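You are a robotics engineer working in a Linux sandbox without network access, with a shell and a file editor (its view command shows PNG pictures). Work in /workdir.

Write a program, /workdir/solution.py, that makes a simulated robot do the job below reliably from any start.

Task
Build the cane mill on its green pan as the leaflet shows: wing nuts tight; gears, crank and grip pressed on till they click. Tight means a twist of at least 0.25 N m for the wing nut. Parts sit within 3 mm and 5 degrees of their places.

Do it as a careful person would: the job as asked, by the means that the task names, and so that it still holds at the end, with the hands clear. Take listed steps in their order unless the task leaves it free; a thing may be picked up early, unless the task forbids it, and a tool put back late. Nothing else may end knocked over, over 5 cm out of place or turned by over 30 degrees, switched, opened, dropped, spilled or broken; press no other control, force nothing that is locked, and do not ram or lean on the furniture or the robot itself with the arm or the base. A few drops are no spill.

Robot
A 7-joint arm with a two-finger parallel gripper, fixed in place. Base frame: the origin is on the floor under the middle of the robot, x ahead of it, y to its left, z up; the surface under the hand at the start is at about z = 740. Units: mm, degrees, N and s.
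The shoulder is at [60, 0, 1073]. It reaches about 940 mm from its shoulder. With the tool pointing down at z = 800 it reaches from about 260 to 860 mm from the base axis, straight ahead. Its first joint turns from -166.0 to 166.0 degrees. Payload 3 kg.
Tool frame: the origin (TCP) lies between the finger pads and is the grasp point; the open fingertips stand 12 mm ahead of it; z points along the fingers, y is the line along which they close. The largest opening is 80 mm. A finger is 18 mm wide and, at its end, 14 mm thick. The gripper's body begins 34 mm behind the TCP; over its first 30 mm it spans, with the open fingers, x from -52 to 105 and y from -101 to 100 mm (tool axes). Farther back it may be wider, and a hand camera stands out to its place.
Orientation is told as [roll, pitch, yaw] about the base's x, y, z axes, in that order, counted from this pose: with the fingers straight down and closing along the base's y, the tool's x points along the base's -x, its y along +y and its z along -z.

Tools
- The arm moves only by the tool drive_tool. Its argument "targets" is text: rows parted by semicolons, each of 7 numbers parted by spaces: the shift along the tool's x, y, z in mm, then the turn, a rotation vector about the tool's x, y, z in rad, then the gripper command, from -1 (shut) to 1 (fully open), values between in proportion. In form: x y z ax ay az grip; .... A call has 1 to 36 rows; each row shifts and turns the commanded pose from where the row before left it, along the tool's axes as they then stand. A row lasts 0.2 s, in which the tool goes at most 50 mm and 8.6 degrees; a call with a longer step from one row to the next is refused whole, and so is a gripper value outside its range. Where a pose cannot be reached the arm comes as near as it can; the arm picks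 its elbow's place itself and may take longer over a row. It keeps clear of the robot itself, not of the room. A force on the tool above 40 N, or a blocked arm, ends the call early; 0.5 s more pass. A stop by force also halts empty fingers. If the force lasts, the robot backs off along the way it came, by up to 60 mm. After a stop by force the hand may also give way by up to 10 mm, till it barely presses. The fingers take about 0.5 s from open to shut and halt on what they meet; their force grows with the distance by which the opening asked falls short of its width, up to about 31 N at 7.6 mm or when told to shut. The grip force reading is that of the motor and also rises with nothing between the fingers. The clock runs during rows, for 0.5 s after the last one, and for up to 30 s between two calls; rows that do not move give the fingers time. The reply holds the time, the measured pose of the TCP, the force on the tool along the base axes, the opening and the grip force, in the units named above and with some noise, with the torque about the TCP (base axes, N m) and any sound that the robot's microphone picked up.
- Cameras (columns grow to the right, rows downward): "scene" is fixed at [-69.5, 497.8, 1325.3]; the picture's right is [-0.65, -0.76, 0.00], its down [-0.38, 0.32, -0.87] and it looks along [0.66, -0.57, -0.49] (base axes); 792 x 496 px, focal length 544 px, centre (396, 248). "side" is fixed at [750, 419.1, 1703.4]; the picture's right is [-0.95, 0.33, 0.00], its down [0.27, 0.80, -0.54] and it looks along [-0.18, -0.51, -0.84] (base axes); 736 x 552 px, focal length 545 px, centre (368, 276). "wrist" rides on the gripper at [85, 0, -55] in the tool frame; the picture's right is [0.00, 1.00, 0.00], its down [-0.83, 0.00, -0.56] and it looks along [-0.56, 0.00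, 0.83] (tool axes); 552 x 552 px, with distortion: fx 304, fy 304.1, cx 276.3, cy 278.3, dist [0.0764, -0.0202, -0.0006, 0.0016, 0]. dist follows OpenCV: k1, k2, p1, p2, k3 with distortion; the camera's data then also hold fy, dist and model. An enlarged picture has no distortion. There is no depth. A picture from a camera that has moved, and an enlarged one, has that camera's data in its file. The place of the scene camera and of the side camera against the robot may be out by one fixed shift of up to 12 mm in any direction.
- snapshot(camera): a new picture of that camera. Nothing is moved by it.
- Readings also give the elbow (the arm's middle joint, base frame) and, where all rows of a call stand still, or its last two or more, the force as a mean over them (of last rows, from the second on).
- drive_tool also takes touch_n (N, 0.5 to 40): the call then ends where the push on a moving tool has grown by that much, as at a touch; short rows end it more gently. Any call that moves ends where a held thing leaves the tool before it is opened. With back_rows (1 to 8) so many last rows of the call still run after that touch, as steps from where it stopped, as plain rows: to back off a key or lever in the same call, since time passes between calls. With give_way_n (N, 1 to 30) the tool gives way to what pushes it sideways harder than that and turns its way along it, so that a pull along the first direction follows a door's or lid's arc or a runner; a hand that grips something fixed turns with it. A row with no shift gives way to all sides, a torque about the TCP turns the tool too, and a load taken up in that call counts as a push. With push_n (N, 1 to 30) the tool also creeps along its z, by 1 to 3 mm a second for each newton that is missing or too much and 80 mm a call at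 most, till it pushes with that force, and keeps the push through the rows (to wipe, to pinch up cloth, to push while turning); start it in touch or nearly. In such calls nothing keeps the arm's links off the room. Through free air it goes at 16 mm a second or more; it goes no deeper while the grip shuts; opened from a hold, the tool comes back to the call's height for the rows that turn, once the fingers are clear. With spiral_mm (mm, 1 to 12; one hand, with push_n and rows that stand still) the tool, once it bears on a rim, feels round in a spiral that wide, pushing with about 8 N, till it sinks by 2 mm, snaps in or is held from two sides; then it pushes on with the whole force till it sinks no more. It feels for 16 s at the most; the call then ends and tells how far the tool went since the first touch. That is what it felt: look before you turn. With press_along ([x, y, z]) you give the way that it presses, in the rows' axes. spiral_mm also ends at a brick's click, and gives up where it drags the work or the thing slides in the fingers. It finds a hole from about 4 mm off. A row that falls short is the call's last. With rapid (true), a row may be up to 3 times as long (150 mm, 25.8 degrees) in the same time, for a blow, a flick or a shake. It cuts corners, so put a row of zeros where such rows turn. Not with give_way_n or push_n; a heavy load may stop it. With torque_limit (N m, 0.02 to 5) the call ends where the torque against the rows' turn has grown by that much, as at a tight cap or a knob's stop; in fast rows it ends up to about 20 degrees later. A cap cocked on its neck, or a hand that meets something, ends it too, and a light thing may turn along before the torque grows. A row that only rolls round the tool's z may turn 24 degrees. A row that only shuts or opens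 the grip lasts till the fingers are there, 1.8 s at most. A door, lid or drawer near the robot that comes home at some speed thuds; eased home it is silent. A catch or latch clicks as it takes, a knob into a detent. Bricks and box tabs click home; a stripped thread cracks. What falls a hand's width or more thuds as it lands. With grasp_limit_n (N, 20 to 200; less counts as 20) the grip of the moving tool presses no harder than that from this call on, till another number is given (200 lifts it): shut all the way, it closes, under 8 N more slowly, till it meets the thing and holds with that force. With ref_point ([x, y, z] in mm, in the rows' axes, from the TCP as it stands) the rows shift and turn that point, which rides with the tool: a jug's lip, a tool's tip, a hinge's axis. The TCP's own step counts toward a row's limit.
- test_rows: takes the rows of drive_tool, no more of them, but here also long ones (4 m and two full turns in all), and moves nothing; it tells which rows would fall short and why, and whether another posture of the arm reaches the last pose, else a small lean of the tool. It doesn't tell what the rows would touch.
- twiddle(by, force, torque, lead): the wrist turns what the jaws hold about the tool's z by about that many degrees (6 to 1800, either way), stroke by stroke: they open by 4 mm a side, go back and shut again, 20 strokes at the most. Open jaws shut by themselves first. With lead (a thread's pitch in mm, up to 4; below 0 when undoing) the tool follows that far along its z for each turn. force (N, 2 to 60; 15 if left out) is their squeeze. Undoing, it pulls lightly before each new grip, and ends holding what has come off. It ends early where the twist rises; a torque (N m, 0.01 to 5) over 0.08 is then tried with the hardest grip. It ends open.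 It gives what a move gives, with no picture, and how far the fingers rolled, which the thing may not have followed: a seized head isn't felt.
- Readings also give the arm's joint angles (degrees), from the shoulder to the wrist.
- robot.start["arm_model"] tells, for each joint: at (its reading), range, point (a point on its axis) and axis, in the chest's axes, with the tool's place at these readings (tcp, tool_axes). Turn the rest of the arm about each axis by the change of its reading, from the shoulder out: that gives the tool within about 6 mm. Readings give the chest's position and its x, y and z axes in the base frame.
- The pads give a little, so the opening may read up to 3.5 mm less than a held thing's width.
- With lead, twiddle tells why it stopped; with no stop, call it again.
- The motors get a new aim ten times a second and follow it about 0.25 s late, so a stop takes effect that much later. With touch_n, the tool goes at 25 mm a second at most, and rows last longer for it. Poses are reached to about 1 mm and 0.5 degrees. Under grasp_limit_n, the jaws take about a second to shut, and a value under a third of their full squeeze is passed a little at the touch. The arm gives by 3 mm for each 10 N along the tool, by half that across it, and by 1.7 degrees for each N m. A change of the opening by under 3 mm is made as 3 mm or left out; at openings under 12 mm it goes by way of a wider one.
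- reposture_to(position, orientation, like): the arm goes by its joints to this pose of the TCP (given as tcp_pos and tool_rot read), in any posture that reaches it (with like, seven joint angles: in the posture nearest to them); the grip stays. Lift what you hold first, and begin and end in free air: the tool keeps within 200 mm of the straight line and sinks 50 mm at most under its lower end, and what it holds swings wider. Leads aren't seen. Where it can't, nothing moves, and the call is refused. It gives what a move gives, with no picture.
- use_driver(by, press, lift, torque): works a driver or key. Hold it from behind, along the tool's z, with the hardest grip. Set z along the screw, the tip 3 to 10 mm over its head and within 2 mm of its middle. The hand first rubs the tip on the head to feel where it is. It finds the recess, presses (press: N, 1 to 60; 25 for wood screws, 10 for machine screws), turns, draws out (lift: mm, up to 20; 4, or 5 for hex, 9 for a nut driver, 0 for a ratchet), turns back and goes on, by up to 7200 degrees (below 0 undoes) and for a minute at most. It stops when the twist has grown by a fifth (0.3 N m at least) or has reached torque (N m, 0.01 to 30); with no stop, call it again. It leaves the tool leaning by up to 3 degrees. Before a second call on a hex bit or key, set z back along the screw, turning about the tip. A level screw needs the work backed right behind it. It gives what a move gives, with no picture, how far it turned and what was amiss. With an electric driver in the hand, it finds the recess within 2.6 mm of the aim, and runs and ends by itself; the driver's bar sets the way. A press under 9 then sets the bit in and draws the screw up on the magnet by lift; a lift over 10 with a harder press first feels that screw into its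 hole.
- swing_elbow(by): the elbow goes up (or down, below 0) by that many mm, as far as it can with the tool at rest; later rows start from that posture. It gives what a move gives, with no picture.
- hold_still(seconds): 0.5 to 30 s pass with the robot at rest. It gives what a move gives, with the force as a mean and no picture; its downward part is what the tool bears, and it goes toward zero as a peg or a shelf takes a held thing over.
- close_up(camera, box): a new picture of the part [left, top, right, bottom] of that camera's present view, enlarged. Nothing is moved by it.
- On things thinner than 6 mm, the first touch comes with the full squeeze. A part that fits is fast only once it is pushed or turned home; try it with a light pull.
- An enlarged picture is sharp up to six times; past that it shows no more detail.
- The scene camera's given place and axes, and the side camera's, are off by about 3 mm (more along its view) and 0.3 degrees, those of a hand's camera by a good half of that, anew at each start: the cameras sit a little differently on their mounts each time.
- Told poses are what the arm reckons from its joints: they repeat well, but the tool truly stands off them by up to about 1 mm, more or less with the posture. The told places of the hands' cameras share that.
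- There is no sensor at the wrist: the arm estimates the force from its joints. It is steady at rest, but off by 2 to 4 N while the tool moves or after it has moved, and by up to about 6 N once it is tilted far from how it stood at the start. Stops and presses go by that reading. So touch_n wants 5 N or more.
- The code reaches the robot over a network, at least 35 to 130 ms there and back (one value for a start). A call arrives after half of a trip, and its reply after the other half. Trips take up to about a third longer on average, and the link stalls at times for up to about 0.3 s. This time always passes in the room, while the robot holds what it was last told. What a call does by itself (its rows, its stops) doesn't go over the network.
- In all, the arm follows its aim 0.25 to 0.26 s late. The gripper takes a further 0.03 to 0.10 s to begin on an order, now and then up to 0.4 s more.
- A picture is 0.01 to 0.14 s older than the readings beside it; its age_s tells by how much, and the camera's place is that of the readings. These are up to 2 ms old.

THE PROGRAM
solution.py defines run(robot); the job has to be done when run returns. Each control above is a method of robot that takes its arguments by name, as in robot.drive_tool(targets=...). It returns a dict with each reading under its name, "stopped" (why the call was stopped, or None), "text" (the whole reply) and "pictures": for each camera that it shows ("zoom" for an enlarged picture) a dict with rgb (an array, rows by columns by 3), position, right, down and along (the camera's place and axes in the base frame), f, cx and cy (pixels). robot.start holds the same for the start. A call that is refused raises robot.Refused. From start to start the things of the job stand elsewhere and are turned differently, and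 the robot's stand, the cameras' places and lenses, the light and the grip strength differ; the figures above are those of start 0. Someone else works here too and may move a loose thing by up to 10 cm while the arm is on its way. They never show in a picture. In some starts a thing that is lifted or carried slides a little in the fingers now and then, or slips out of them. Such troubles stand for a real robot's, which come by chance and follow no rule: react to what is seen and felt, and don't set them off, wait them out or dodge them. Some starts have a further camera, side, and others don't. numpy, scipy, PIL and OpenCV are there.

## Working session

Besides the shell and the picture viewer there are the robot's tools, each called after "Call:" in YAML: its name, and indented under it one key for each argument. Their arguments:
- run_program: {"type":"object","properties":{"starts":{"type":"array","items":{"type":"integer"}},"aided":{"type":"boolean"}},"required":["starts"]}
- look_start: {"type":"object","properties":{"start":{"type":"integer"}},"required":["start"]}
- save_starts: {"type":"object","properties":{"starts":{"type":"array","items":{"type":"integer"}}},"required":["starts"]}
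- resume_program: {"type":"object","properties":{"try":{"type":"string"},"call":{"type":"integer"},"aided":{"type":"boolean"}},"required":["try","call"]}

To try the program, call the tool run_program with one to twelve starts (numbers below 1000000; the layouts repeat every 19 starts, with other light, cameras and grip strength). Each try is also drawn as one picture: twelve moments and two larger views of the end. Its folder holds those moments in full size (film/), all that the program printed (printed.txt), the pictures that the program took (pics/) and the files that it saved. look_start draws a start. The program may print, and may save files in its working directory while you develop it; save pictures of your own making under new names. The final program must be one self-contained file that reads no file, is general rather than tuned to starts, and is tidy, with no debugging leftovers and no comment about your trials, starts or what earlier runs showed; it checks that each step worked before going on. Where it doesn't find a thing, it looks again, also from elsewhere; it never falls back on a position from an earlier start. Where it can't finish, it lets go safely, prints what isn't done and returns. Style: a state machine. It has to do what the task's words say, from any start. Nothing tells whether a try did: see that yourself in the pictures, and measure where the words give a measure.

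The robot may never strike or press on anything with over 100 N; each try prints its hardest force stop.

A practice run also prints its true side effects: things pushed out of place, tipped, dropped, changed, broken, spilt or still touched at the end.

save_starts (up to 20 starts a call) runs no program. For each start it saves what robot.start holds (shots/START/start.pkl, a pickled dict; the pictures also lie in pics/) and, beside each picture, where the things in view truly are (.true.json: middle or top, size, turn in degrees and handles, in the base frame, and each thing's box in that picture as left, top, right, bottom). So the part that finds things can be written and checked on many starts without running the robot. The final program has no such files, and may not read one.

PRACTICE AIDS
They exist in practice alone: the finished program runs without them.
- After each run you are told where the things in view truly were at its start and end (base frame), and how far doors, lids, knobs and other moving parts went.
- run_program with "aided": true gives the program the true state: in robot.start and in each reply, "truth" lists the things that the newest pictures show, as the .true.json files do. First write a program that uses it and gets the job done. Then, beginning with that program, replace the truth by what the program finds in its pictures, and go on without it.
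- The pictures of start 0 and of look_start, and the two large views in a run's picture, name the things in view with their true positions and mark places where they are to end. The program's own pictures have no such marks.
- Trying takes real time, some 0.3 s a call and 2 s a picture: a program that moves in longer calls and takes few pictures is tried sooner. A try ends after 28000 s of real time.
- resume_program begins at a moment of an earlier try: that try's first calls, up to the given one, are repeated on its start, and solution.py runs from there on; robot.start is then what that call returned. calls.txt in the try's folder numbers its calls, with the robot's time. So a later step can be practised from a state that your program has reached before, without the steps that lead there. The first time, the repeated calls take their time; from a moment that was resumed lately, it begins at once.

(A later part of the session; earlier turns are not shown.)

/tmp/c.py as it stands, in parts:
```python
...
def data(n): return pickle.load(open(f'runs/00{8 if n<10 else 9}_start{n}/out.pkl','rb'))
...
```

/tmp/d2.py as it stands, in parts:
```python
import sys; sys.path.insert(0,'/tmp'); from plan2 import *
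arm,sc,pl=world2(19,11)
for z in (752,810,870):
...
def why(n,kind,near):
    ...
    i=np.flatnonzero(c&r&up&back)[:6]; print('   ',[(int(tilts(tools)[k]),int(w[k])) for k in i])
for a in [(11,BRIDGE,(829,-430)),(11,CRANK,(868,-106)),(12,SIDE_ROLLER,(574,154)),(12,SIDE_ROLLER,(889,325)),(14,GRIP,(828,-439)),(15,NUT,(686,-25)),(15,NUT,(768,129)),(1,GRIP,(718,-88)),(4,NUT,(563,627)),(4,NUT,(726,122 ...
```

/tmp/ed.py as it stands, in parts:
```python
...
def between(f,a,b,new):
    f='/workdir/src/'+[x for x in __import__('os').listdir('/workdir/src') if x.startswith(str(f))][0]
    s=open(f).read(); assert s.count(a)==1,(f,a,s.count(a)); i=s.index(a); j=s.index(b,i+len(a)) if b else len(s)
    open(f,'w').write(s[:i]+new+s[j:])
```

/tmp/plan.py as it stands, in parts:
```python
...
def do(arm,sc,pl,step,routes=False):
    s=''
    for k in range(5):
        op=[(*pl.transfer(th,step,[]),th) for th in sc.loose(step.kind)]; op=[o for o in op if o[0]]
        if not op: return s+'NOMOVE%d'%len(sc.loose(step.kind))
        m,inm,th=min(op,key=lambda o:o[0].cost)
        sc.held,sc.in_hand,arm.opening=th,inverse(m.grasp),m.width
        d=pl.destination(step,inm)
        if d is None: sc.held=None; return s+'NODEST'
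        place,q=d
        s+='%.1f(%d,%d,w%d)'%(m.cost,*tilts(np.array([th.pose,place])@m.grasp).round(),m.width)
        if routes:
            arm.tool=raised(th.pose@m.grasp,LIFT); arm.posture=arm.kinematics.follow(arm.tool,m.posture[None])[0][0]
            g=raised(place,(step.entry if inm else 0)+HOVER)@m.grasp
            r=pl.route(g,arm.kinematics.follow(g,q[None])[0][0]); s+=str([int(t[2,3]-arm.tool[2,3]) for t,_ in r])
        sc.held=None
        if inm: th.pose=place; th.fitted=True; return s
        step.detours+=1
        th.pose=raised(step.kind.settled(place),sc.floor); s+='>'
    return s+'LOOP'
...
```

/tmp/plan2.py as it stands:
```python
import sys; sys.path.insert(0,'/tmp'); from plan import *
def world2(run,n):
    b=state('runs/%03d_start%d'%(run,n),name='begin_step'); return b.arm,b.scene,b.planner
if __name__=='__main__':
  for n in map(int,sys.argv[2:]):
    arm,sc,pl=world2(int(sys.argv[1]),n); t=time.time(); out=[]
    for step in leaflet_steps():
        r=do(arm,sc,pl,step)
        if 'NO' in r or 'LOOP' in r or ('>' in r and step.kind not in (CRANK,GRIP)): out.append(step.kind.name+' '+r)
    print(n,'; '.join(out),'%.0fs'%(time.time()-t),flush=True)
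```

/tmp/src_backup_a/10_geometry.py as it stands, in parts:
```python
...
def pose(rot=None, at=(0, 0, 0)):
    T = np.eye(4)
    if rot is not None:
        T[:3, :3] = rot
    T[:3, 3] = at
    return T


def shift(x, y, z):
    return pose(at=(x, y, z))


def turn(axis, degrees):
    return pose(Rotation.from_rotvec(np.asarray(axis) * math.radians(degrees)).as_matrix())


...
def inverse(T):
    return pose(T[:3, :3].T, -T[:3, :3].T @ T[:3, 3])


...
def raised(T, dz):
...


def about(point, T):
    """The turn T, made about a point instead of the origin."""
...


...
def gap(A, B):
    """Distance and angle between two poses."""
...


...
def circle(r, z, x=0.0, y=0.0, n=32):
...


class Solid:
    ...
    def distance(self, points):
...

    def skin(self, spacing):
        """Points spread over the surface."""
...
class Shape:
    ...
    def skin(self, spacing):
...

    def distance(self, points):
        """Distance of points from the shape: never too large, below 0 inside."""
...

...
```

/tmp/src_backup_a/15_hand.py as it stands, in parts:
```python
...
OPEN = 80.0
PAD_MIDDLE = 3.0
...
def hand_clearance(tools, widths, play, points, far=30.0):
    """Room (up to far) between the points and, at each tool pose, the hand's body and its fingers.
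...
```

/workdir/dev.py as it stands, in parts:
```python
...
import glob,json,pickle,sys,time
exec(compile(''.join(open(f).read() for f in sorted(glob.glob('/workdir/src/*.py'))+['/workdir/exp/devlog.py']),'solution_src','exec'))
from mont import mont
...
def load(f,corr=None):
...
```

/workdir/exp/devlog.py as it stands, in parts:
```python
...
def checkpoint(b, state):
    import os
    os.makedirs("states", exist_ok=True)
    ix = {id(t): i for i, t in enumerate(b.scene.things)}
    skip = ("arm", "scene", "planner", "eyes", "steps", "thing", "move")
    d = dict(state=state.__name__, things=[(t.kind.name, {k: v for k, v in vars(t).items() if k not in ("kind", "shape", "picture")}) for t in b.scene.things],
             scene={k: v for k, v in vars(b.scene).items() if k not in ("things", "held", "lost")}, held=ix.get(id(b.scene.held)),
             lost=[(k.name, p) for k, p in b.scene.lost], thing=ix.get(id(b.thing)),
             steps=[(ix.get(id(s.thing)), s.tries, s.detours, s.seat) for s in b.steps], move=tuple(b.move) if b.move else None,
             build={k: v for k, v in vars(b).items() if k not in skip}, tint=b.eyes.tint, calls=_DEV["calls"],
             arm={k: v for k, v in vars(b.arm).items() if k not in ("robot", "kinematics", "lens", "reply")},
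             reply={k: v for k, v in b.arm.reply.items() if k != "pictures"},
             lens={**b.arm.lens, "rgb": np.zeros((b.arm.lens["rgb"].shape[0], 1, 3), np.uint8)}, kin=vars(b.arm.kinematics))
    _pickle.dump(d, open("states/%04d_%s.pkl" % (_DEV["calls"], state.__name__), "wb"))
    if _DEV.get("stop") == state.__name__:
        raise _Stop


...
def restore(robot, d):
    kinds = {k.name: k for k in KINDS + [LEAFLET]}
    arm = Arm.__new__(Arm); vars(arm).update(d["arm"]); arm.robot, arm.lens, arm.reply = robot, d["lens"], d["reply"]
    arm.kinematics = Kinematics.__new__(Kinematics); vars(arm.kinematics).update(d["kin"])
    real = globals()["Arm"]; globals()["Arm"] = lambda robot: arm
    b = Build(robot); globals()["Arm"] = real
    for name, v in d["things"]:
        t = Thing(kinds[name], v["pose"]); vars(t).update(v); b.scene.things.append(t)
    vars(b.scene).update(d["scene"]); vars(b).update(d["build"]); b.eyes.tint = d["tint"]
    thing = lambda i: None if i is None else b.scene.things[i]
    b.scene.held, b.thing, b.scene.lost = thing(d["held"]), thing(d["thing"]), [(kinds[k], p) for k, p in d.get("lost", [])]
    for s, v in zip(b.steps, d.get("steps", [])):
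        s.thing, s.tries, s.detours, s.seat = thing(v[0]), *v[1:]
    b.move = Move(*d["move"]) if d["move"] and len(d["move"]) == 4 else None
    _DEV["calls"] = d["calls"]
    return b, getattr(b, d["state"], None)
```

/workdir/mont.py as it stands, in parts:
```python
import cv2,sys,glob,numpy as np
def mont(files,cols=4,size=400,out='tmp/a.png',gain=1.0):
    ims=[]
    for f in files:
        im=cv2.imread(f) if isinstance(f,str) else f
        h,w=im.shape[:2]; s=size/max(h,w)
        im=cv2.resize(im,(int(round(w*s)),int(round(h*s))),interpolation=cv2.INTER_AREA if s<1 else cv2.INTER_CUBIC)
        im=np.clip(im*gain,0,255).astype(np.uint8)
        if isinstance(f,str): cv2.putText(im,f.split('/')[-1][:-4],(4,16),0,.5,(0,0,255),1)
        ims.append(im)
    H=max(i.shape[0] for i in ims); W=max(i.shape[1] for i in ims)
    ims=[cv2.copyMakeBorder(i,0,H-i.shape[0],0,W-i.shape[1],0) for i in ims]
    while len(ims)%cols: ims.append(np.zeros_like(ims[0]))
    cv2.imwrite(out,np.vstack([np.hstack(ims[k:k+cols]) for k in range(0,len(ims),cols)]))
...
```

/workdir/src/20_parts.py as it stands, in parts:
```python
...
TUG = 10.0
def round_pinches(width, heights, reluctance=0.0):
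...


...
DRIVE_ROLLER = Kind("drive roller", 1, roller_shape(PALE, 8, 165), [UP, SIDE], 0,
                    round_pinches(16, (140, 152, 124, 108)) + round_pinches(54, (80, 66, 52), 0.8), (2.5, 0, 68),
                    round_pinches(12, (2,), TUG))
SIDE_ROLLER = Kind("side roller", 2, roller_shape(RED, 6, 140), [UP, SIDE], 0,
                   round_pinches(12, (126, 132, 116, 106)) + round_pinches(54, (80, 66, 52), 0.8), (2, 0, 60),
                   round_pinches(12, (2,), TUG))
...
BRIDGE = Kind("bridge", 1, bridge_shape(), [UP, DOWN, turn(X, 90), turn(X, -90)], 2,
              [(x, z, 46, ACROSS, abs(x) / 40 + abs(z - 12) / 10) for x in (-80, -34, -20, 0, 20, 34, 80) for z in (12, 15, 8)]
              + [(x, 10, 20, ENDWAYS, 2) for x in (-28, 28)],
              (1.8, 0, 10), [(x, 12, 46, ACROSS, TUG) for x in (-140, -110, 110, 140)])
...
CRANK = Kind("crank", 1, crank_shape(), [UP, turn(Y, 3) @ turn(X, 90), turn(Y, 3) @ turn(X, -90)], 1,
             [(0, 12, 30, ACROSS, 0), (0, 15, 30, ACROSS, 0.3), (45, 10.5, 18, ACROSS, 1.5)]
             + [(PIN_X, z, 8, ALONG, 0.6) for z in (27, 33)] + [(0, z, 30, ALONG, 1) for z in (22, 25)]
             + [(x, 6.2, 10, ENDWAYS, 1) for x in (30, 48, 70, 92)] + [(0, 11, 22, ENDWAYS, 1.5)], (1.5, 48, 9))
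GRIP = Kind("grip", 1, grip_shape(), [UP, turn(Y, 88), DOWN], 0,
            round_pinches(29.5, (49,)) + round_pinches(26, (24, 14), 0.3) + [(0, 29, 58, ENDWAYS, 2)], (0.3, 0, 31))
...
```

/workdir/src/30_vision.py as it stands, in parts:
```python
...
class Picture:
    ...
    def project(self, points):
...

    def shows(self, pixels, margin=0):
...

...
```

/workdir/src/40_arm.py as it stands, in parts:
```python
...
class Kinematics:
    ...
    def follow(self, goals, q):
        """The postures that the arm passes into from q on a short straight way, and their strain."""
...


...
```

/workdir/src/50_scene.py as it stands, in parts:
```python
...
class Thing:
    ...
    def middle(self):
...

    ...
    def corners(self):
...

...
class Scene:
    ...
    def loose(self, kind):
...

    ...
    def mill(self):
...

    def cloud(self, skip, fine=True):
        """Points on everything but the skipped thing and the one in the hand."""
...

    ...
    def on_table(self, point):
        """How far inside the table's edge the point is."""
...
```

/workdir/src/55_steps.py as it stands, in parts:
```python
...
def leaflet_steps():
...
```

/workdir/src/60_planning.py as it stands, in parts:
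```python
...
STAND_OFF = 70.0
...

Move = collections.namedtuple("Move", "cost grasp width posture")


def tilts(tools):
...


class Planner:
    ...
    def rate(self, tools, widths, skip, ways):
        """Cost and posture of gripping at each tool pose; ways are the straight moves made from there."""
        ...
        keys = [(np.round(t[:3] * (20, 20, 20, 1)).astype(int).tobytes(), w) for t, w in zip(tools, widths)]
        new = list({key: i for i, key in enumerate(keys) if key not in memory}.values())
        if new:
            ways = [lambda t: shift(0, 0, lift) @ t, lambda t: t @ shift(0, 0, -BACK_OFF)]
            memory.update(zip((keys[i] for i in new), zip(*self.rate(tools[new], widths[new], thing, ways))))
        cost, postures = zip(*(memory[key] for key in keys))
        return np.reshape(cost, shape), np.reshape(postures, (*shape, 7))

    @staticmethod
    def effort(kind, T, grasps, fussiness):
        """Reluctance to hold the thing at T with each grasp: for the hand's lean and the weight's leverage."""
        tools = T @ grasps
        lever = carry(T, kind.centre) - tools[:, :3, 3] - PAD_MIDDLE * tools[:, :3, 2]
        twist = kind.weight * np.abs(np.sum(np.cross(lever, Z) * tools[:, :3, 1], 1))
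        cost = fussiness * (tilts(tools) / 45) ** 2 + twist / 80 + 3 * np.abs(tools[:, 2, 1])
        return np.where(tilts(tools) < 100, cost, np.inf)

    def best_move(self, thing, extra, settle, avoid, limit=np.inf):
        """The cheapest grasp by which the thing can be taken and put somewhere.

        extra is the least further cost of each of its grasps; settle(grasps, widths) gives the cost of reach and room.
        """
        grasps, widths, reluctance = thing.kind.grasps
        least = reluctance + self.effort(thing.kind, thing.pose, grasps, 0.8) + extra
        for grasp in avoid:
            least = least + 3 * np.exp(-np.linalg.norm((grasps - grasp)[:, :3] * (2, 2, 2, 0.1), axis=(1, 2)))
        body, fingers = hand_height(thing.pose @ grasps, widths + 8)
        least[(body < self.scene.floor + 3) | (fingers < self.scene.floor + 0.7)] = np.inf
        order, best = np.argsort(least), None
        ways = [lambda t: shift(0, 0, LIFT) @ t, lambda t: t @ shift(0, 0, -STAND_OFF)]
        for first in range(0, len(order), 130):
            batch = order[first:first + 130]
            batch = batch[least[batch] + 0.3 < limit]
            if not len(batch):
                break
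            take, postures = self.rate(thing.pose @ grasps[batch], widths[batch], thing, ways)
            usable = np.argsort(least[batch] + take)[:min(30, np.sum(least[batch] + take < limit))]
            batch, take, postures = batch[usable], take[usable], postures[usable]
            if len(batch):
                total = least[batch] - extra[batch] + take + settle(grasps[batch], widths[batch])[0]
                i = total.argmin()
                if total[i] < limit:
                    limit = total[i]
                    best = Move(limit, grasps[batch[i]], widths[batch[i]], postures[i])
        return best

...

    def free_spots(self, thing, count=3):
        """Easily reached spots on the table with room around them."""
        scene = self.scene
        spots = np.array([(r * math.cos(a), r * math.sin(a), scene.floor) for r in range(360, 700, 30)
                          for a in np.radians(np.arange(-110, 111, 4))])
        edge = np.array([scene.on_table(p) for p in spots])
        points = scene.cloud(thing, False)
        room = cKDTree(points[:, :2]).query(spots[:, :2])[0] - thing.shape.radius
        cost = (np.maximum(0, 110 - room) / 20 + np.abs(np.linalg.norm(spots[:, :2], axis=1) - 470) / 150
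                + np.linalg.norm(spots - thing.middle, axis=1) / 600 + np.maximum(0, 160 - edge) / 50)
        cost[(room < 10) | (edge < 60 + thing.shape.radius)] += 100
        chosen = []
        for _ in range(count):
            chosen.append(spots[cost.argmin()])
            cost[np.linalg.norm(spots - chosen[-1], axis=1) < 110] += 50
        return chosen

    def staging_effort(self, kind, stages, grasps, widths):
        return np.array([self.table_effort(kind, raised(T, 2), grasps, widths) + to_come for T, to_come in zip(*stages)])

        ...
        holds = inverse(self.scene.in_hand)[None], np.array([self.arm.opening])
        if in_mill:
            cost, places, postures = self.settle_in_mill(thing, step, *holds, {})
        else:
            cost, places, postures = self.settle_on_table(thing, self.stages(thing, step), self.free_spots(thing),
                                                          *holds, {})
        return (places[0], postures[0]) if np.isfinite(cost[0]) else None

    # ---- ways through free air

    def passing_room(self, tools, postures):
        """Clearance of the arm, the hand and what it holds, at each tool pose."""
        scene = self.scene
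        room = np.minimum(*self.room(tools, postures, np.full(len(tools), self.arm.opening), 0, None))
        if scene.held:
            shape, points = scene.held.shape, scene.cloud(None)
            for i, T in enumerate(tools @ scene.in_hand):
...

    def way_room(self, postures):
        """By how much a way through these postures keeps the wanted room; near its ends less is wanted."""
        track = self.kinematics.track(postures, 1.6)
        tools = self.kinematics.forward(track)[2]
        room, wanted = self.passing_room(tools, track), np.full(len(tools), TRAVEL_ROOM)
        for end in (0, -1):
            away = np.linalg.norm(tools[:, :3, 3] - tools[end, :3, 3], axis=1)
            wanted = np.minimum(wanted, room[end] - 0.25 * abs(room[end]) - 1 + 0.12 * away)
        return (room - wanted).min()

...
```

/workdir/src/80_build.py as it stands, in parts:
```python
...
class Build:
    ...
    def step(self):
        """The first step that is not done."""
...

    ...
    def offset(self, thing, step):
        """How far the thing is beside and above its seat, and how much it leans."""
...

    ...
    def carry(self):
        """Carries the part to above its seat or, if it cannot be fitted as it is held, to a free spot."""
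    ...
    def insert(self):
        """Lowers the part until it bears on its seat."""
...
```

```bash
cd /workdir && python3 - <<'E'
from dev import *
ims=[]
for n in (1,2,4,9,10,11,12,14,15):
    f=glob.glob(f'shots/{n}/pics/*side.png') or glob.glob(f'shots/{n}/pics/*scene.png')
    im=cv2.imread(f[0]); cv2.putText(im,str(n),(5,30),0,1,(0,0,255),2); ims.append(cv2.resize(im,(660,480)))
cv2.imwrite('tmp/a.png',np.vstack([np.hstack(ims[i:i+3]) for i in (0,3,6)]))
E
```

```text
(no output)
```

View /workdir/tmp/a.png

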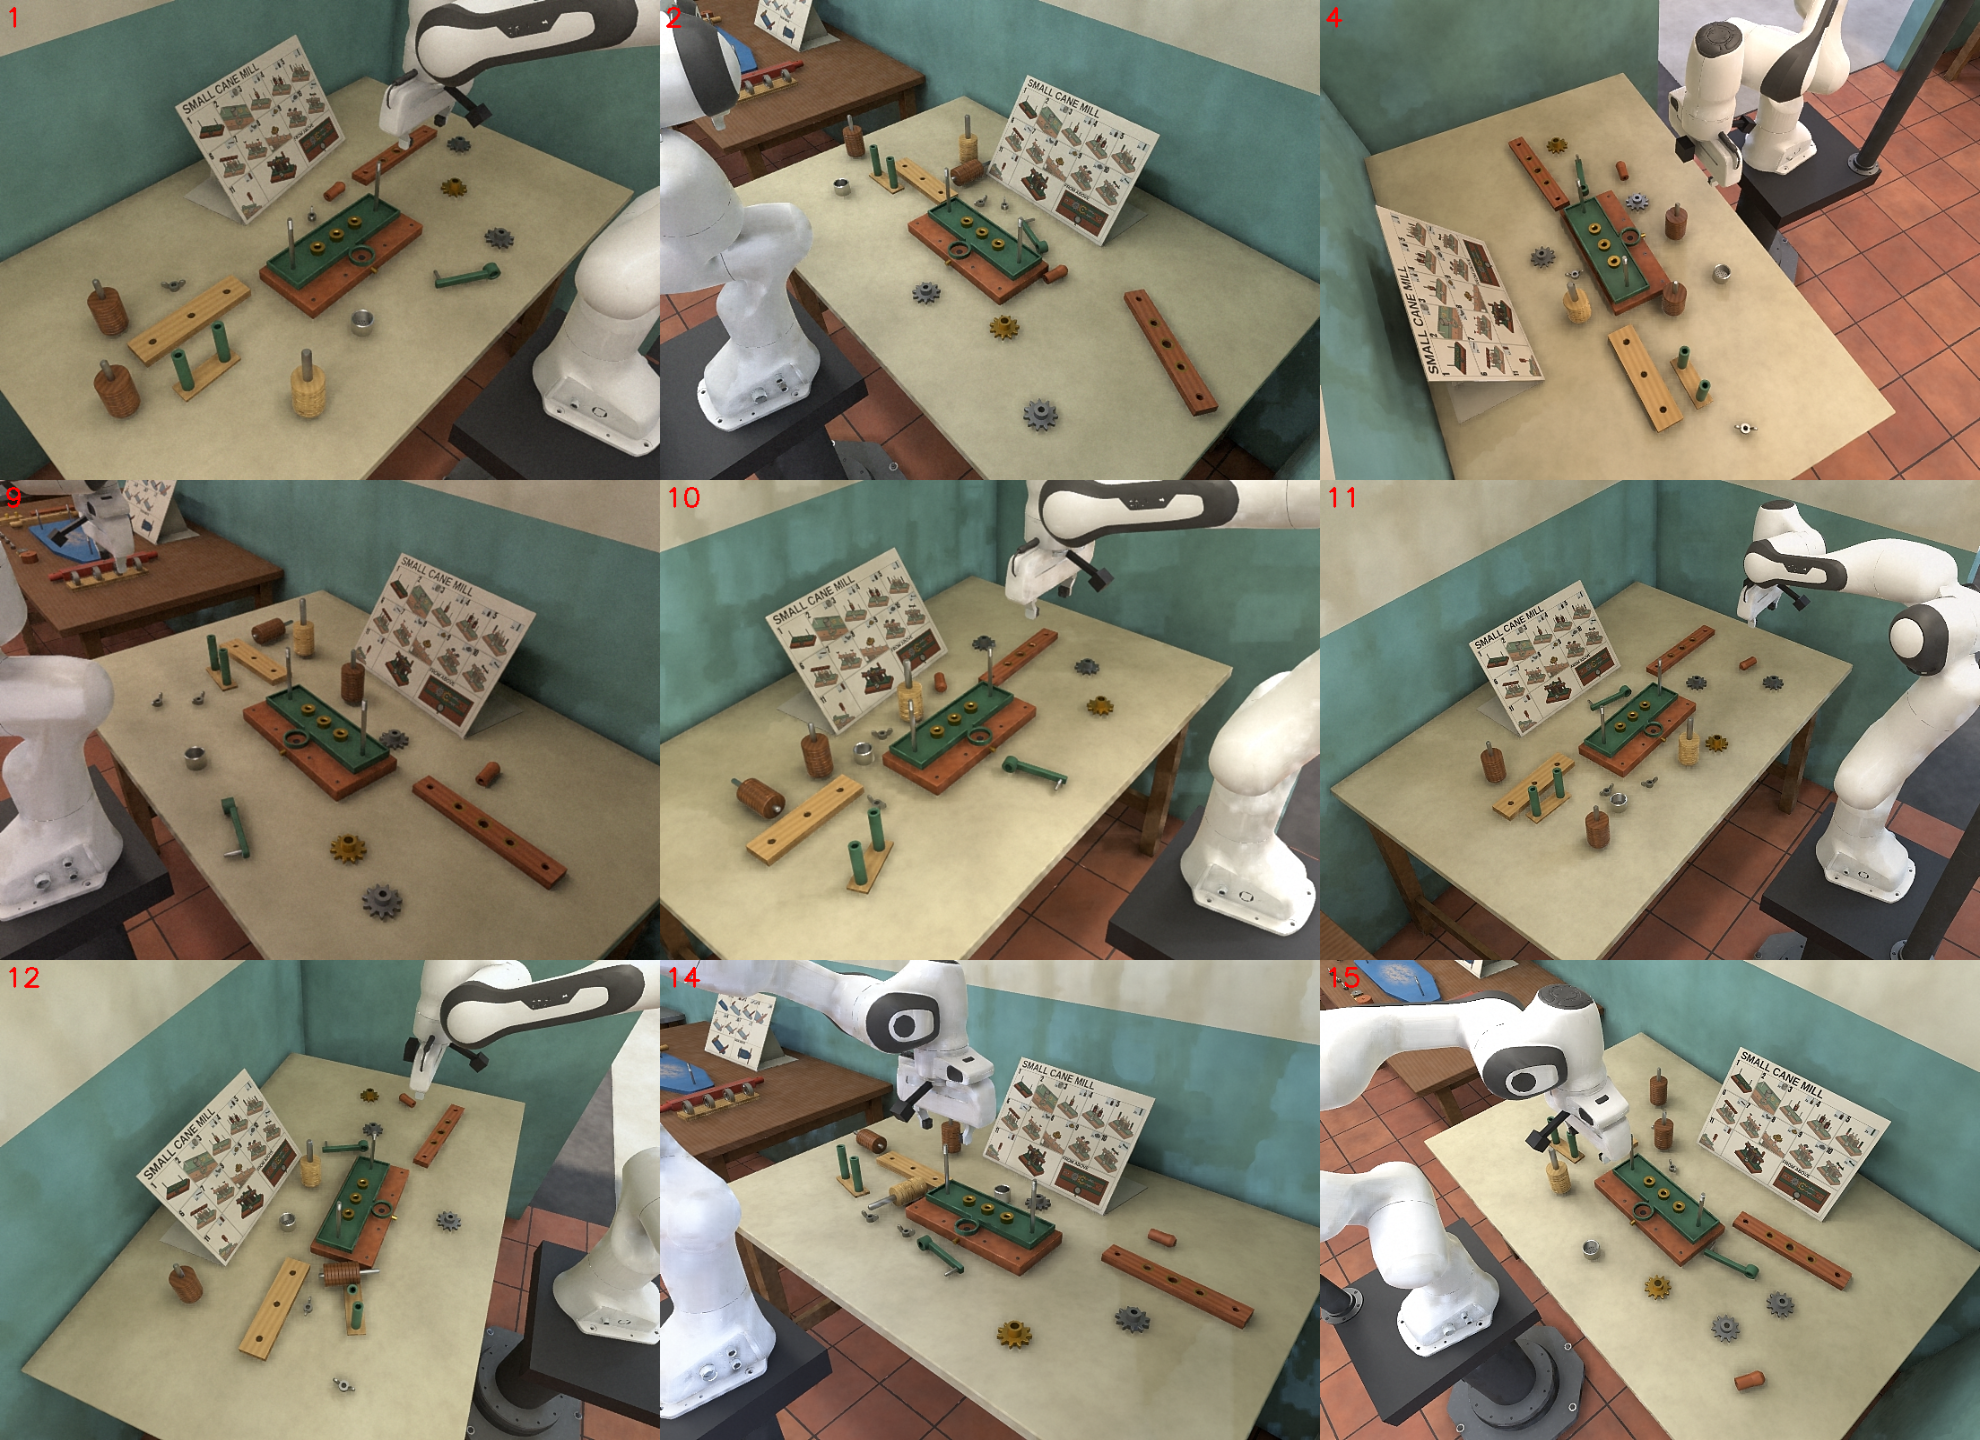

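```bash
cd /workdir && python3 - <<'E'
s=open('/tmp/d2.py').read()
i=s.index("arm,sc,pl=world2(19,11)"); j=s.index("def why")
s=s[:i]+s[j:s.index("for a in [(11")]
open('/tmp/d2.py','w').write(s)
E
cat > /tmp/t.py <<'E'
import sys; sys.path.insert(0,'/tmp'); from d2 import *
for a in [(11,BRIDGE,(829,-430)),(11,CRANK,(868,-106)),(12,SIDE_ROLLER,(574,154)),(12,SIDE_ROLLER,(889,325)),(14,GRIP,(828,-439)),(10,SIDE_ROLLER,(847,404)),(10,GRIP,(833,-122))]: why(*a)
arm,sc,pl=world2(19,12)
for t in sc.things: print(t.kind.name,t.middle.round(),t.pose[:3,2].round(2))
for t in data(12)[0]: print(t['name'],t['centre'],t.get('tilt'),t.get('yaw'))
E
python3 /tmp/t.py; ls runs/019_start12/pics | head -50 | tr '\n' ' '
```

```text
11 bridge [ 832. -427.  749.] r 935.0 floor ok 200 reach 0 +up 0 +back 0 clear 177 both 0 0 best body -99.0 fing -99.0
    []
11 crank [ 868. -104.  752.] r 874.0 floor ok 89 reach 37 +up 37 +back 37 clear 3 both 0 0 best body 0.0 fing -99.0
    []
12 side roller [576. 154. 767.] r 597.0 floor ok 310 reach 268 +up 267 +back 266 clear 0 both 0 0 best body 0.0 fing 0.0
    []
12 side roller [890. 329. 810.] r 949.0 floor ok 2552 reach 413 +up 407 +back 368 clear 1609 both 263 228 best body 30.0 fing 30.0
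    [(90, 12), (82, 12), (60, 12), (52, 12), (45, 12), (37, 12)]
14 grip [ 826. -439.  755.] r 935.0 floor ok 76 reach 1 +up 1 +back 1 clear 28 both 0 0 best body -11.5 fing -99.0
    []
10 side roller [847. 404. 768.] r 939.0 floor ok 310 reach 0 +up 0 +back 0 clear 261 both 0 0 best body -99.0 fing -99.0
    []
10 grip [ 834. -121.  755.] r 843.0 floor ok 76 reach 40 +up 40 +back 38 clear 2 both 0 0 best body -0.7 fing -99.0
    []
base [610. -50. 828.] [0. 0. 1.]
leaflet [938.  23. 871.] [-0. -0.  1.]
sleeve [521. 263. 792.] [ 0. -0.  1.]
peg board [536. 224. 754.] [-0. -0.  1.]
steel gear [ 396. -100.  752.] [ 0. -0.  1.]
wing nut [631. 262. 751.] [-0.  0.  1.]
bridge [ 490. -423.  750.] [-0.  0.  1.]
grip [ 629. -545.  754.] [ 0.87 -0.48  0.04]
brass gear [ 755. -533.  754.] [ 0. -0.  1.]
wing nut [500. 389. 751.] [-0.  0.  1.]
steel gear [ 690. -371.  752.] [0. 0. 1.]
side roller [890. 329. 810.] [-0. -0.  1.]
roller rack [697. 283. 749.] [-0. -0.  1.]
side roller [576. 154. 767.] [-0.89 -0.46  0.  ]
crank [ 739. -268.  752.] [ 0.43 -0.9  -0.  ]
drive roller [778. -96. 823.] [ 0. -0.  1.]
strainer [772.  65. 756.] [-0. -0.  1.]
side roller [889.0, 325.0, 810.0] 0 -139.0
side roller [574.0, 154.0, 768.0] 89 -63.0
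drive roller [777.0, -96.0, 822.0] 0 48.0
spacer sleeve [520.0, 259.0, 796.0] 0 -66.0
spacer sleeve [548.0, 206.0, 800.0] 28 -79.0
mill bridge [489.0, -424.0, 750.0] 0 -99.0
juice strainer [772.0, 65.0, 756.0] 0 -36.0
wing nut [632.0, 260.0, 751.0] 0 99.0
wing nut [499.0, 388.0, 751.0] 0 175.0
brass gear [753.0, -536.0, 754.0] 0 -29.0
steel gear [687.0, -373.0, 752.0] 0 174.0
steel gear [393.0, -100.0, 752.0] 0 176.0
mill crank [741.0, -268.0, 752.0] 90 25.0
crank grip [627.0, -547.0, 754.0] 88 151.0
peg board [536.0, 223.0, 754.0] 0 -65.0
000_scene.json 000_scene.png 000_side.json 000_side.png 000_wrist.json 000_wrist.png 002_zoom.json 002_zoom.png 003_zoom.json 003_zoom.png 005_zoom.json 005_zoom.png 008_zoom.json 008_zoom.png 010_zoom.json 010_zoom.png 013_zoom.json 013_zoom.png 014_zoom.json 014_zoom.png 015_zoom.json 015_zoom.png 016_zoom.json 016_zoom.png 017_zoom.json 017_zoom.png 018_zoom.json 018_zoom.png 019_zoom.json 019_zoom.png 020_zoom.json 020_zoom.png 021_zoom.json 021_zoom.png 023_zoom.json 023_zoom.png 024_zoom.json 024_zoom.png 025_zoom.json 025_zoom.png 026_zoom.json 026_zoom.png 029_zoom.json 029_zoom.png 030_zoom.json 030_zoom.png 031_zoom.json 031_zoom.png 032_zoom.json 032_zoom.png 
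```

```bash
cd /workdir && grep -n "sleeve\|side roller" runs/019_start12/log.txt | head -20; python3 - <<'E'
from dev import *
run='runs/019_start12'
fs=sorted(glob.glob(run+'/pics/*_zoom.png'))
best=[]
for f in fs:
    p=load(f); P=np.array([560,190,780.]); px=p.project(P)
    if p.shows(px,60) and (P-p.eye)@p.camera[:3,2]>0: best.append((p.f/np.linalg.norm(P-p.eye),f,p))
print([(round(b[0],1),b[1][-12:]) for b in best])
ims=[]
for s,f,p in sorted(best,key=lambda b:-b[0])[:6]:
    c=p.project(np.array([560,190,780.])); h=int(130*s); im=cv2.copyMakeBorder(p.rgb[:,:,::-1],h,h,h,h,0)
    ims.append(im[int(c[1]):int(c[1])+2*h,int(c[0]):int(c[0])+2*h])
mont(ims,3,520)
E
```

```text
7:[12 13s]   recognise sleeve 1.25 0.79 [521. 263. 792.] 1.0
8:[13 13s]   recognise sleeve 0.91 0.44 [567. 233. 751.] 1.0
9:[14 13s]   recognise sleeve 0.75 0.29 [ 725. -269.  751.] 0.32
10:[15 13s]   recognise side roller 0.89 0.41 [576. 154. 767.] 0.98
24:[33 35s]   recognise sleeve 0.87 0.4 [579. 194. 755.] 0.59
25:[34 35s]   recognise side roller 0.91 0.43 [581. 152. 767.] 0.91
34:[47 47s]   recognise sleeve 0.87 0.4 [575. 212. 749.] 0.59
35:[48 47s]   recognise side roller 0.92 0.44 [578. 152. 767.] 0.92
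36:[49 47s]   recognise side roller 1.07 0.61 [894. 327. 810.] 1.0
39:[53 53s]   recognise side roller 0.87 0.37 [607. 167. 767.] 0.82
41:[56 55s]   recognise side roller 0.93 0.43 [578. 154. 767.] 0.84
46:[71 77s]   recognise sleeve 0.28 0.28 [580. 190. 748.] 0.24
48:[74 81s]   recognise sleeve 0.64 0.24 [565. 237. 753.] 0.31
53:[80 88s] missing ['sleeve']
[(np.float64(0.6), '002_zoom.png'), (np.float64(0.7), '005_zoom.png'), (np.float64(0.7), '010_zoom.png'), (np.float64(0.6), '013_zoom.png'), (np.float64(2.0), '014_zoom.png'), (np.float64(2.5), '015_zoom.png'), (np.float64(1.5), '017_zoom.png'), (np.float64(1.4), '018_zoom.png'), (np.float64(1.3), '019_zoom.png'), (np.float64(3.7), '025_zoom.png'), (np.float64(0.6), '038_zoom.png'), (np.float64(2.2), '039_zoom.png'), (np.float64(2.2), '040_zoom.png'), (np.float64(1.4), '041_zoom.png'), (np.float64(0.7), '054_zoom.png'), (np.float64(2.3), '055_zoom.png'), (np.float64(2.6), '056_zoom.png'), (np.float64(1.6), '058_zoom.png'), (np.float64(1.1), '061_zoom.png'), (np.float64(2.5), '062_zoom.png'), (np.float64(1.1), '064_zoom.png'), (np.float64(2.5), '065_zoom.png'), (np.float64(0.7), '083_zoom.png'), (np.float64(2.5), '084_zoom.png'), (np.float64(0.6), '086_zoom.png'), (np.float64(2.9), '087_zoom.png'), (np.float64(1.1), '091_zoom.png'), (np.float64(0.7), '104_zoom.png')]
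```

View /workdir/tmp/a.png

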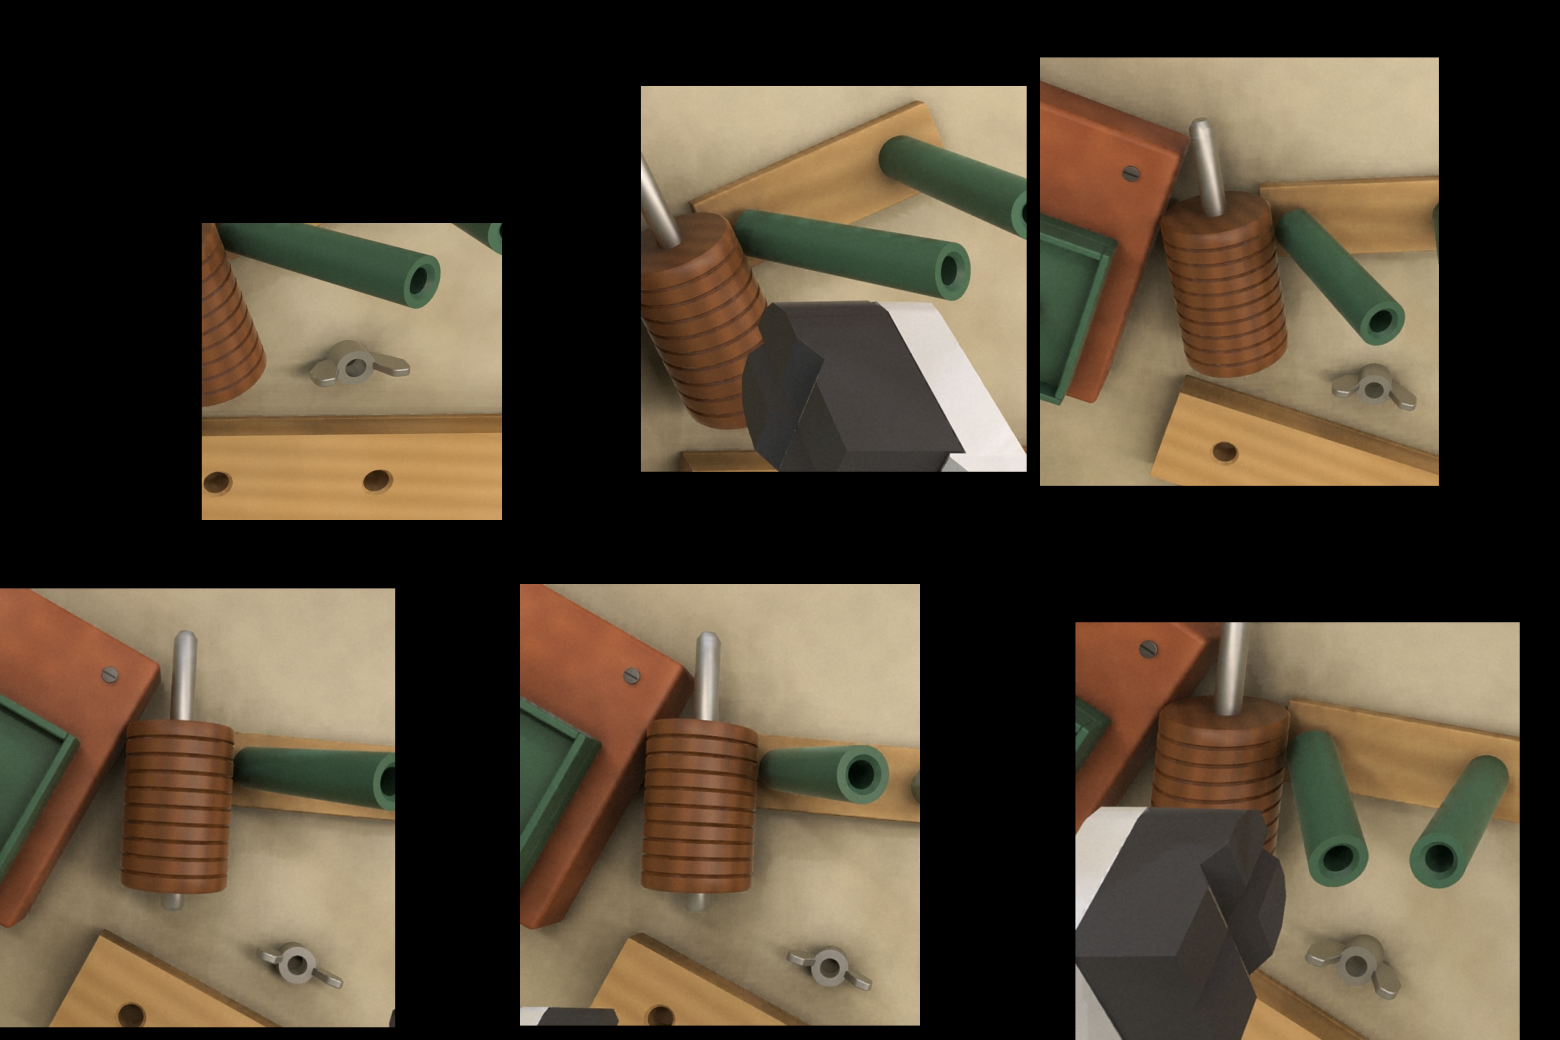

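```bash
cd /workdir && cat > /tmp/e1.py <<'E'
import sys; sys.path.insert(0,'/tmp'); from ed import *
sub(20,"""round_pinches(16, (140, 152, 124, 108)) + round_pinches(54, (80, 66, 52), 0.8)""","""round_pinches(16, (140, 152, 124, 108)) + round_pinches(54, (80, 66, 52, 38, 24), 0.8)""")
sub(20,"""round_pinches(12, (126, 132, 116, 106)) + round_pinches(54, (80, 66, 52), 0.8)""","""round_pinches(12, (126, 132, 116, 106)) + round_pinches(54, (80, 66, 52, 38, 24), 0.8)""")
sub(60,"""Move = collections.namedtuple("Move", "cost grasp width posture")
""","""SKEWS = sorted(itertools.product((0, 15, -15, 30, -30, 42, -42), (0, 12, -12), (0, 5)),
               key=lambda skew: np.abs(skew) @ (1, 1.5, 3))

Move = collections.namedtuple("Move", "cost grasp width posture haul", defaults=[None])
Haul = collections.namedtuple("Haul", "height offset aligned")
""")
between(60,"    @staticmethod\n    def effort(","    def best_move",'''    @staticmethod
    def twist(kind, T, tools):
        """The torque (N mm) with which the thing's weight tries to turn it between the pads."""
        lever = carry(T, kind.centre) - tools[:, :3, 3] - PAD_MIDDLE * tools[:, :3, 2]
        return kind.weight * np.abs(np.sum(np.cross(lever, Z) * tools[:, :3, 1], 1))

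    def effort(self, kind, T, grasps, fussiness):
        """Reluctance to hold the thing at T with each grasp: for the hand's lean and the weight's leverage."""
        tools = T @ grasps
        cost = fussiness * (tilts(tools) / 45) ** 2 + self.twist(kind, T, tools) / 80 + 3 * np.abs(tools[:, 2, 1])
        return np.where(tilts(tools) < 100, cost, np.inf)

''')
between(60,"    def free_spots(","    def staging_effort",'''    def spot_cost(self, thing, spots):
        """How cramped, hard to reach or close to the table's edge each spot would be for the thing."""
        edge = np.array([self.scene.on_table(p) for p in spots])
        room = cKDTree(self.scene.cloud(thing, False)[:, :2]).query(spots[:, :2])[0] - thing.shape.radius
        return (np.maximum(0, 110 - room) / 20 + np.abs(np.linalg.norm(spots[:, :2], axis=1) - 520) / 100
                + np.linalg.norm((spots - thing.middle)[:, :2], axis=1) / 600 + np.maximum(0, 160 - edge) / 50
                + 100 * (edge < 40 + thing.shape.radius)), room

    def free_spots(self, thing, count=3):
        """Easily reached spots on the table with room around them."""
        spots = np.array([(r * math.cos(a), r * math.sin(a), self.scene.floor) for r in range(400, 720, 30)
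                          for a in np.radians(np.arange(-110, 111, 4))])
        cost, room = self.spot_cost(thing, spots)
        cost[room < 10] += 100
        chosen = []
        for _ in range(count):
            chosen.append(spots[cost.argmin()])
            cost[np.linalg.norm(spots - chosen[-1], axis=1) < 110] += 50
        return chosen

''')
between(60,"    # ---- ways through free air","    def way_room",'''    # ---- getting a thing out of a tight or distant spot

    def rough_takes(self, thing, avoid):
        """Moves that straddle the thing, ever more askew, each with the pose that the closing fingers give it."""
        grasps, _, reluctance = thing.kind.rough_grasps
        pads = thing.pose @ grasps @ shift(0, 0, PAD_MIDDLE)
        level = (np.abs(pads[:, 2, 1]) < 0.3) & (tilts(pads) < 70)
        pads, reluctance, own = pads[level], reluctance[level] / TUG, carry(thing.pose, thing.shape.skin(3))
        for yaw, roll, shallower in SKEWS:
            tools = pads.copy()
            tools[:, :3, :3] = turn(Z, yaw)[:3, :3] @ pads[:, :3, :3]
            tools = raised(tools @ turn(X, roll) @ shift(0, 0, -PAD_MIDDLE), shallower)
            x, y, z = np.abs(own @ tools[:, :3, :3] - tools[:, None, :3, 3] @ tools[:, :3, :3] + 40 * Z).transpose(2, 0, 1)
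            spans = 2 * np.where((x < 11) & (z < 52), y, 0).max(1)
            i = np.flatnonzero((spans < OPEN - 7) & (hand_clearance(tools, spans + 8, 0, own, 4)[0] > 2))
            cost, postures = self.rate(tools[i], spans[i], thing, [lambda t: t @ shift(0, 0, -STAND_OFF)])
            takes = inverse(thing.pose) @ tools[i]
            cost += reluctance[i] + tilts(tools[i]) / 45 + np.where(self.shunned(takes, avoid) > 1, np.inf, 0)
            for k in np.argsort(cost)[:min(3, np.isfinite(cost).sum())]:
                yield Move(cost[k], takes[k], spans[i[k]], postures[k]), about(pads[i[k], :3, 3], turn(Z, yaw)) @ thing.pose

    def rescue(self, thing, avoid):
        """A move that drags or lifts the thing along a straight way to a better spot."""
        offsets = np.array([[carry(turn(Z, a), r * X) for r in range(0, 280, 18)] for a in range(0, 360, 20)])
        shifts = np.array([pose(at=offset) for offset in offsets.reshape(-1, 3)])
        cost = self.spot_cost(thing, thing.middle + shifts[:, :3, 3])[0].reshape(offsets.shape[:2])
        wanted = min(4, self.thing_room(thing, thing.pose[None])[0] - 1)
        for move, aligned in self.rough_takes(thing, avoid):
            tool, free = thing.pose @ move.grasp, {}
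            for height in (0, 30, 80) if self.twist(thing.kind, aligned, tool[None])[0] < 70 else (0,):
                moved = raised(shifts, height)
                postures, strain = self.kinematics.follow(moved @ tool, np.tile(move.posture, (len(moved), 1)))
                body, fingers = self.room(moved @ tool, postures, np.full(len(moved), move.width), 8, thing)
                free[height] = (np.isfinite(strain) & (body > 3) & (fingers > 0.7)
                                & (self.thing_room(thing, moved @ aligned) > wanted)).reshape(cost.shape)
            total = np.array([np.where(np.minimum.accumulate(free[h], 1) & free[0], cost + h / 40, np.inf) for h in free])
            best = np.unravel_index(total.argmin(), total.shape)
            if total[best] < cost[0, 0] - 0.3:
                return move._replace(haul=Haul(list(free)[best[0]], offsets[best[1:]], aligned))
        return None

    # ---- ways through free air

    def thing_room(self, thing, poses):
        """Clearance of the thing from the others, at each pose."""
        shape, points, room = thing.shape, self.scene.cloud(thing), []
        for T in poses:
            near = points[np.linalg.norm(points - carry(T, shape.middle), axis=1) < shape.radius + 30]
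            room.append(shape.distance(carry(inverse(T), near)).min(initial=30))
        return np.array(room)

    def passing_room(self, tools, postures):
        """Clearance of the arm, the hand and what it holds, at each tool pose."""
        scene = self.scene
        rooms = list(self.room(tools, postures, np.full(len(tools), self.arm.opening), 0, None))
        if scene.held:
            poses = tools @ scene.in_hand
            heights = (poses[:, 2, :3] @ scene.held.shape.corners.T).min(1) + poses[:, 2, 3] - scene.floor
            rooms += [self.thing_room(scene.held, poses), heights]
        return np.min(rooms, 0)

''')
sub(60,"""        least = reluctance + self.effort(thing.kind, thing.pose, grasps, 0.8) + extra
        for grasp in avoid:
            least = least + 3 * np.exp(-np.linalg.norm((grasps - grasp)[:, :3] * (2, 2, 2, 0.1), axis=(1, 2)))
""","""        least = reluctance + self.effort(thing.kind, thing.pose, grasps, 0.8) + extra + self.shunned(grasps, avoid)
""")
sub(60,"""    def best_move(self""",'''    @staticmethod
    def shunned(grasps, avoid):
        """Reluctance to use grasps that resemble those which have failed."""
        return sum(3 * np.exp(-np.linalg.norm((grasps - failed)[:, :3] * (2, 2, 2, 0.1), axis=(1, 2))) for failed in avoid)

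    def best_move(self''')
E
python3 /tmp/e1.py; python3 - <<'E'
s=open('/tmp/plan.py').read()
s=s.replace("""        if not op: return s+'NOMOVE%d'%len(sc.loose(step.kind))
""","""        if not op:
            if not sc.loose(step.kind): return s+'NOMOVE0'
            th=sc.loose(step.kind)[0]; t0=time.time(); m=pl.rescue(th,[])
            if not m: return s+'NOMOVE1'
            tool=th.pose@m.grasp
            s+='HAUL(tilt %d, closing z %.2f, yaw %d, at %s, span %d, h %d, by %s %.0fs)>'%(tilts(tool[None])[0],tool[2,1],gap(th.pose,m.haul.aligned)[1],m.grasp[:3,3].round(),m.width,m.haul.height,m.haul.offset.round(),time.time()-t0)
            th.pose=pose(at=m.haul.offset)@m.haul.aligned; continue
""").replace("for k in range(5)","for k in range(7)")
open('/tmp/plan.py','w').write(s)
s=open('/tmp/plan2.py').read()
s=s.replace("if 'NO' in r or","if 'NO' in r or 'HAUL' in r or")
open('/tmp/plan2.py','w').write(s)
s=open('/workdir/exp/devlog.py').read()
s=s.replace("""move=tuple(b.move) if b.move else None""","""move=(*b.move[:4], tuple(b.move.haul) if b.move.haul else None) if b.move else None""")
s=s.replace("""    b.move = Move(*d["move"]) if d["move"] and len(d["move"]) == 4 else None""","""    m = d["move"]
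    b.move = Move(*m[:4], Haul(*m[4]) if len(m) > 4 and m[4] else None) if m and len(m) in (4, 5) else None""")
open('/workdir/exp/devlog.py','w').write(s)
E
(python3 /tmp/plan2.py 19 10 14 > /tmp/o1.txt 2>&1 &  python3 /tmp/plan2.py 19 11 12 > /tmp/o2.txt 2>&1; wait); cat /tmp/o1.txt /tmp/o2.txt
```

```text
10 drive roller NOMOVE0; side roller 10.9(23,23,w54)>4.6(45,45,w12); wing nut NOMOVE0; steel gear 7.5(52,53,w26)>0.0(0,0,w26); grip HAUL(tilt 15, closing z -0.21, yaw 0, at [-8.  1. 49.], span 31, h 30, by [-117. -203.    0.] 3s)>5.4(21,68,w29)>0.0(0,0,w29) 28s
14 grip NOMOVE1 14s
11 bridge NOMOVE1; crank NOMOVE1 34s
12 side roller 10.5(15,15,w54)>6.2(30,60,w12); sleeve NOMOVE0 14s
```

```bash
cd /workdir && cat > /tmp/t.py <<'E'
import sys; sys.path.insert(0,'/tmp'); from plan2 import *
def top(n,kind):
    arm,sc,pl=world2(19,n); steps=leaflet_steps()
    for st in steps:
        if st.kind is kind: break
        l=sc.loose(st.kind)
        if l: l[0].pose=sc.mill@st.seat; l[0].fitted=True
    th=sc.loose(kind)[0]
    print(n,kind.name,th.middle.round(),th.pose[:3,:3].round(2).T.tolist(),'edge',sc.on_table(th.middle))
    for k,(m,al) in enumerate(pl.rough_takes(th,[])):
        tool=th.pose@m.grasp
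        print('   ',round(m.cost,1),tilts(tool[None]).round(),tool[2,1].round(2),round(gap(th.pose,al)[1]),m.grasp[:3,3].round(),round(m.width),pl.thing_room(th,al[None]),pl.twist(kind,al,tool[None]))
        if k>5: break
    im=np.full((900,1000,3),255,np.uint8)
    for t in sc.things:
        for p in carry(t.pose,t.shape.skin(4)): cv2.circle(im,(int(500-p[1]*.8),int(880-(p[0]-100)*.8)),1,(0,0,255) if t is th else (int(255-min(255,p[2]-740)),100,0),-1)
    cv2.polylines(im,[np.int32([(500-y*.8,880-(x-100)*.8) for x,y in sc.table[:,0]])],True,(0,0,0))
    for r in (795,885): cv2.circle(im,(500,int(880+32)),int(r*.8),(0,200,0))
    return im
mont([top(14,GRIP),top(11,BRIDGE),top(11,CRANK)],3,640)
E
python3 /tmp/t.py
```

```text
14 grip [ 826. -439.  755.] [[-0.0, -0.03, -1.0], [1.0, -0.02, -0.0], [-0.02, -1.0, 0.03]] edge 285.8272682482335
11 bridge [ 832. -427.  749.] [[0.05, 1.0, 0.0], [-1.0, 0.05, -0.0], [-0.0, -0.0, 1.0]] edge 270.06088396745776
11 crank [ 868. -104.  752.] [[0.32, 0.95, -0.05], [0.02, 0.05, 1.0], [0.95, -0.32, -0.0]] edge 347.30683355828245
```

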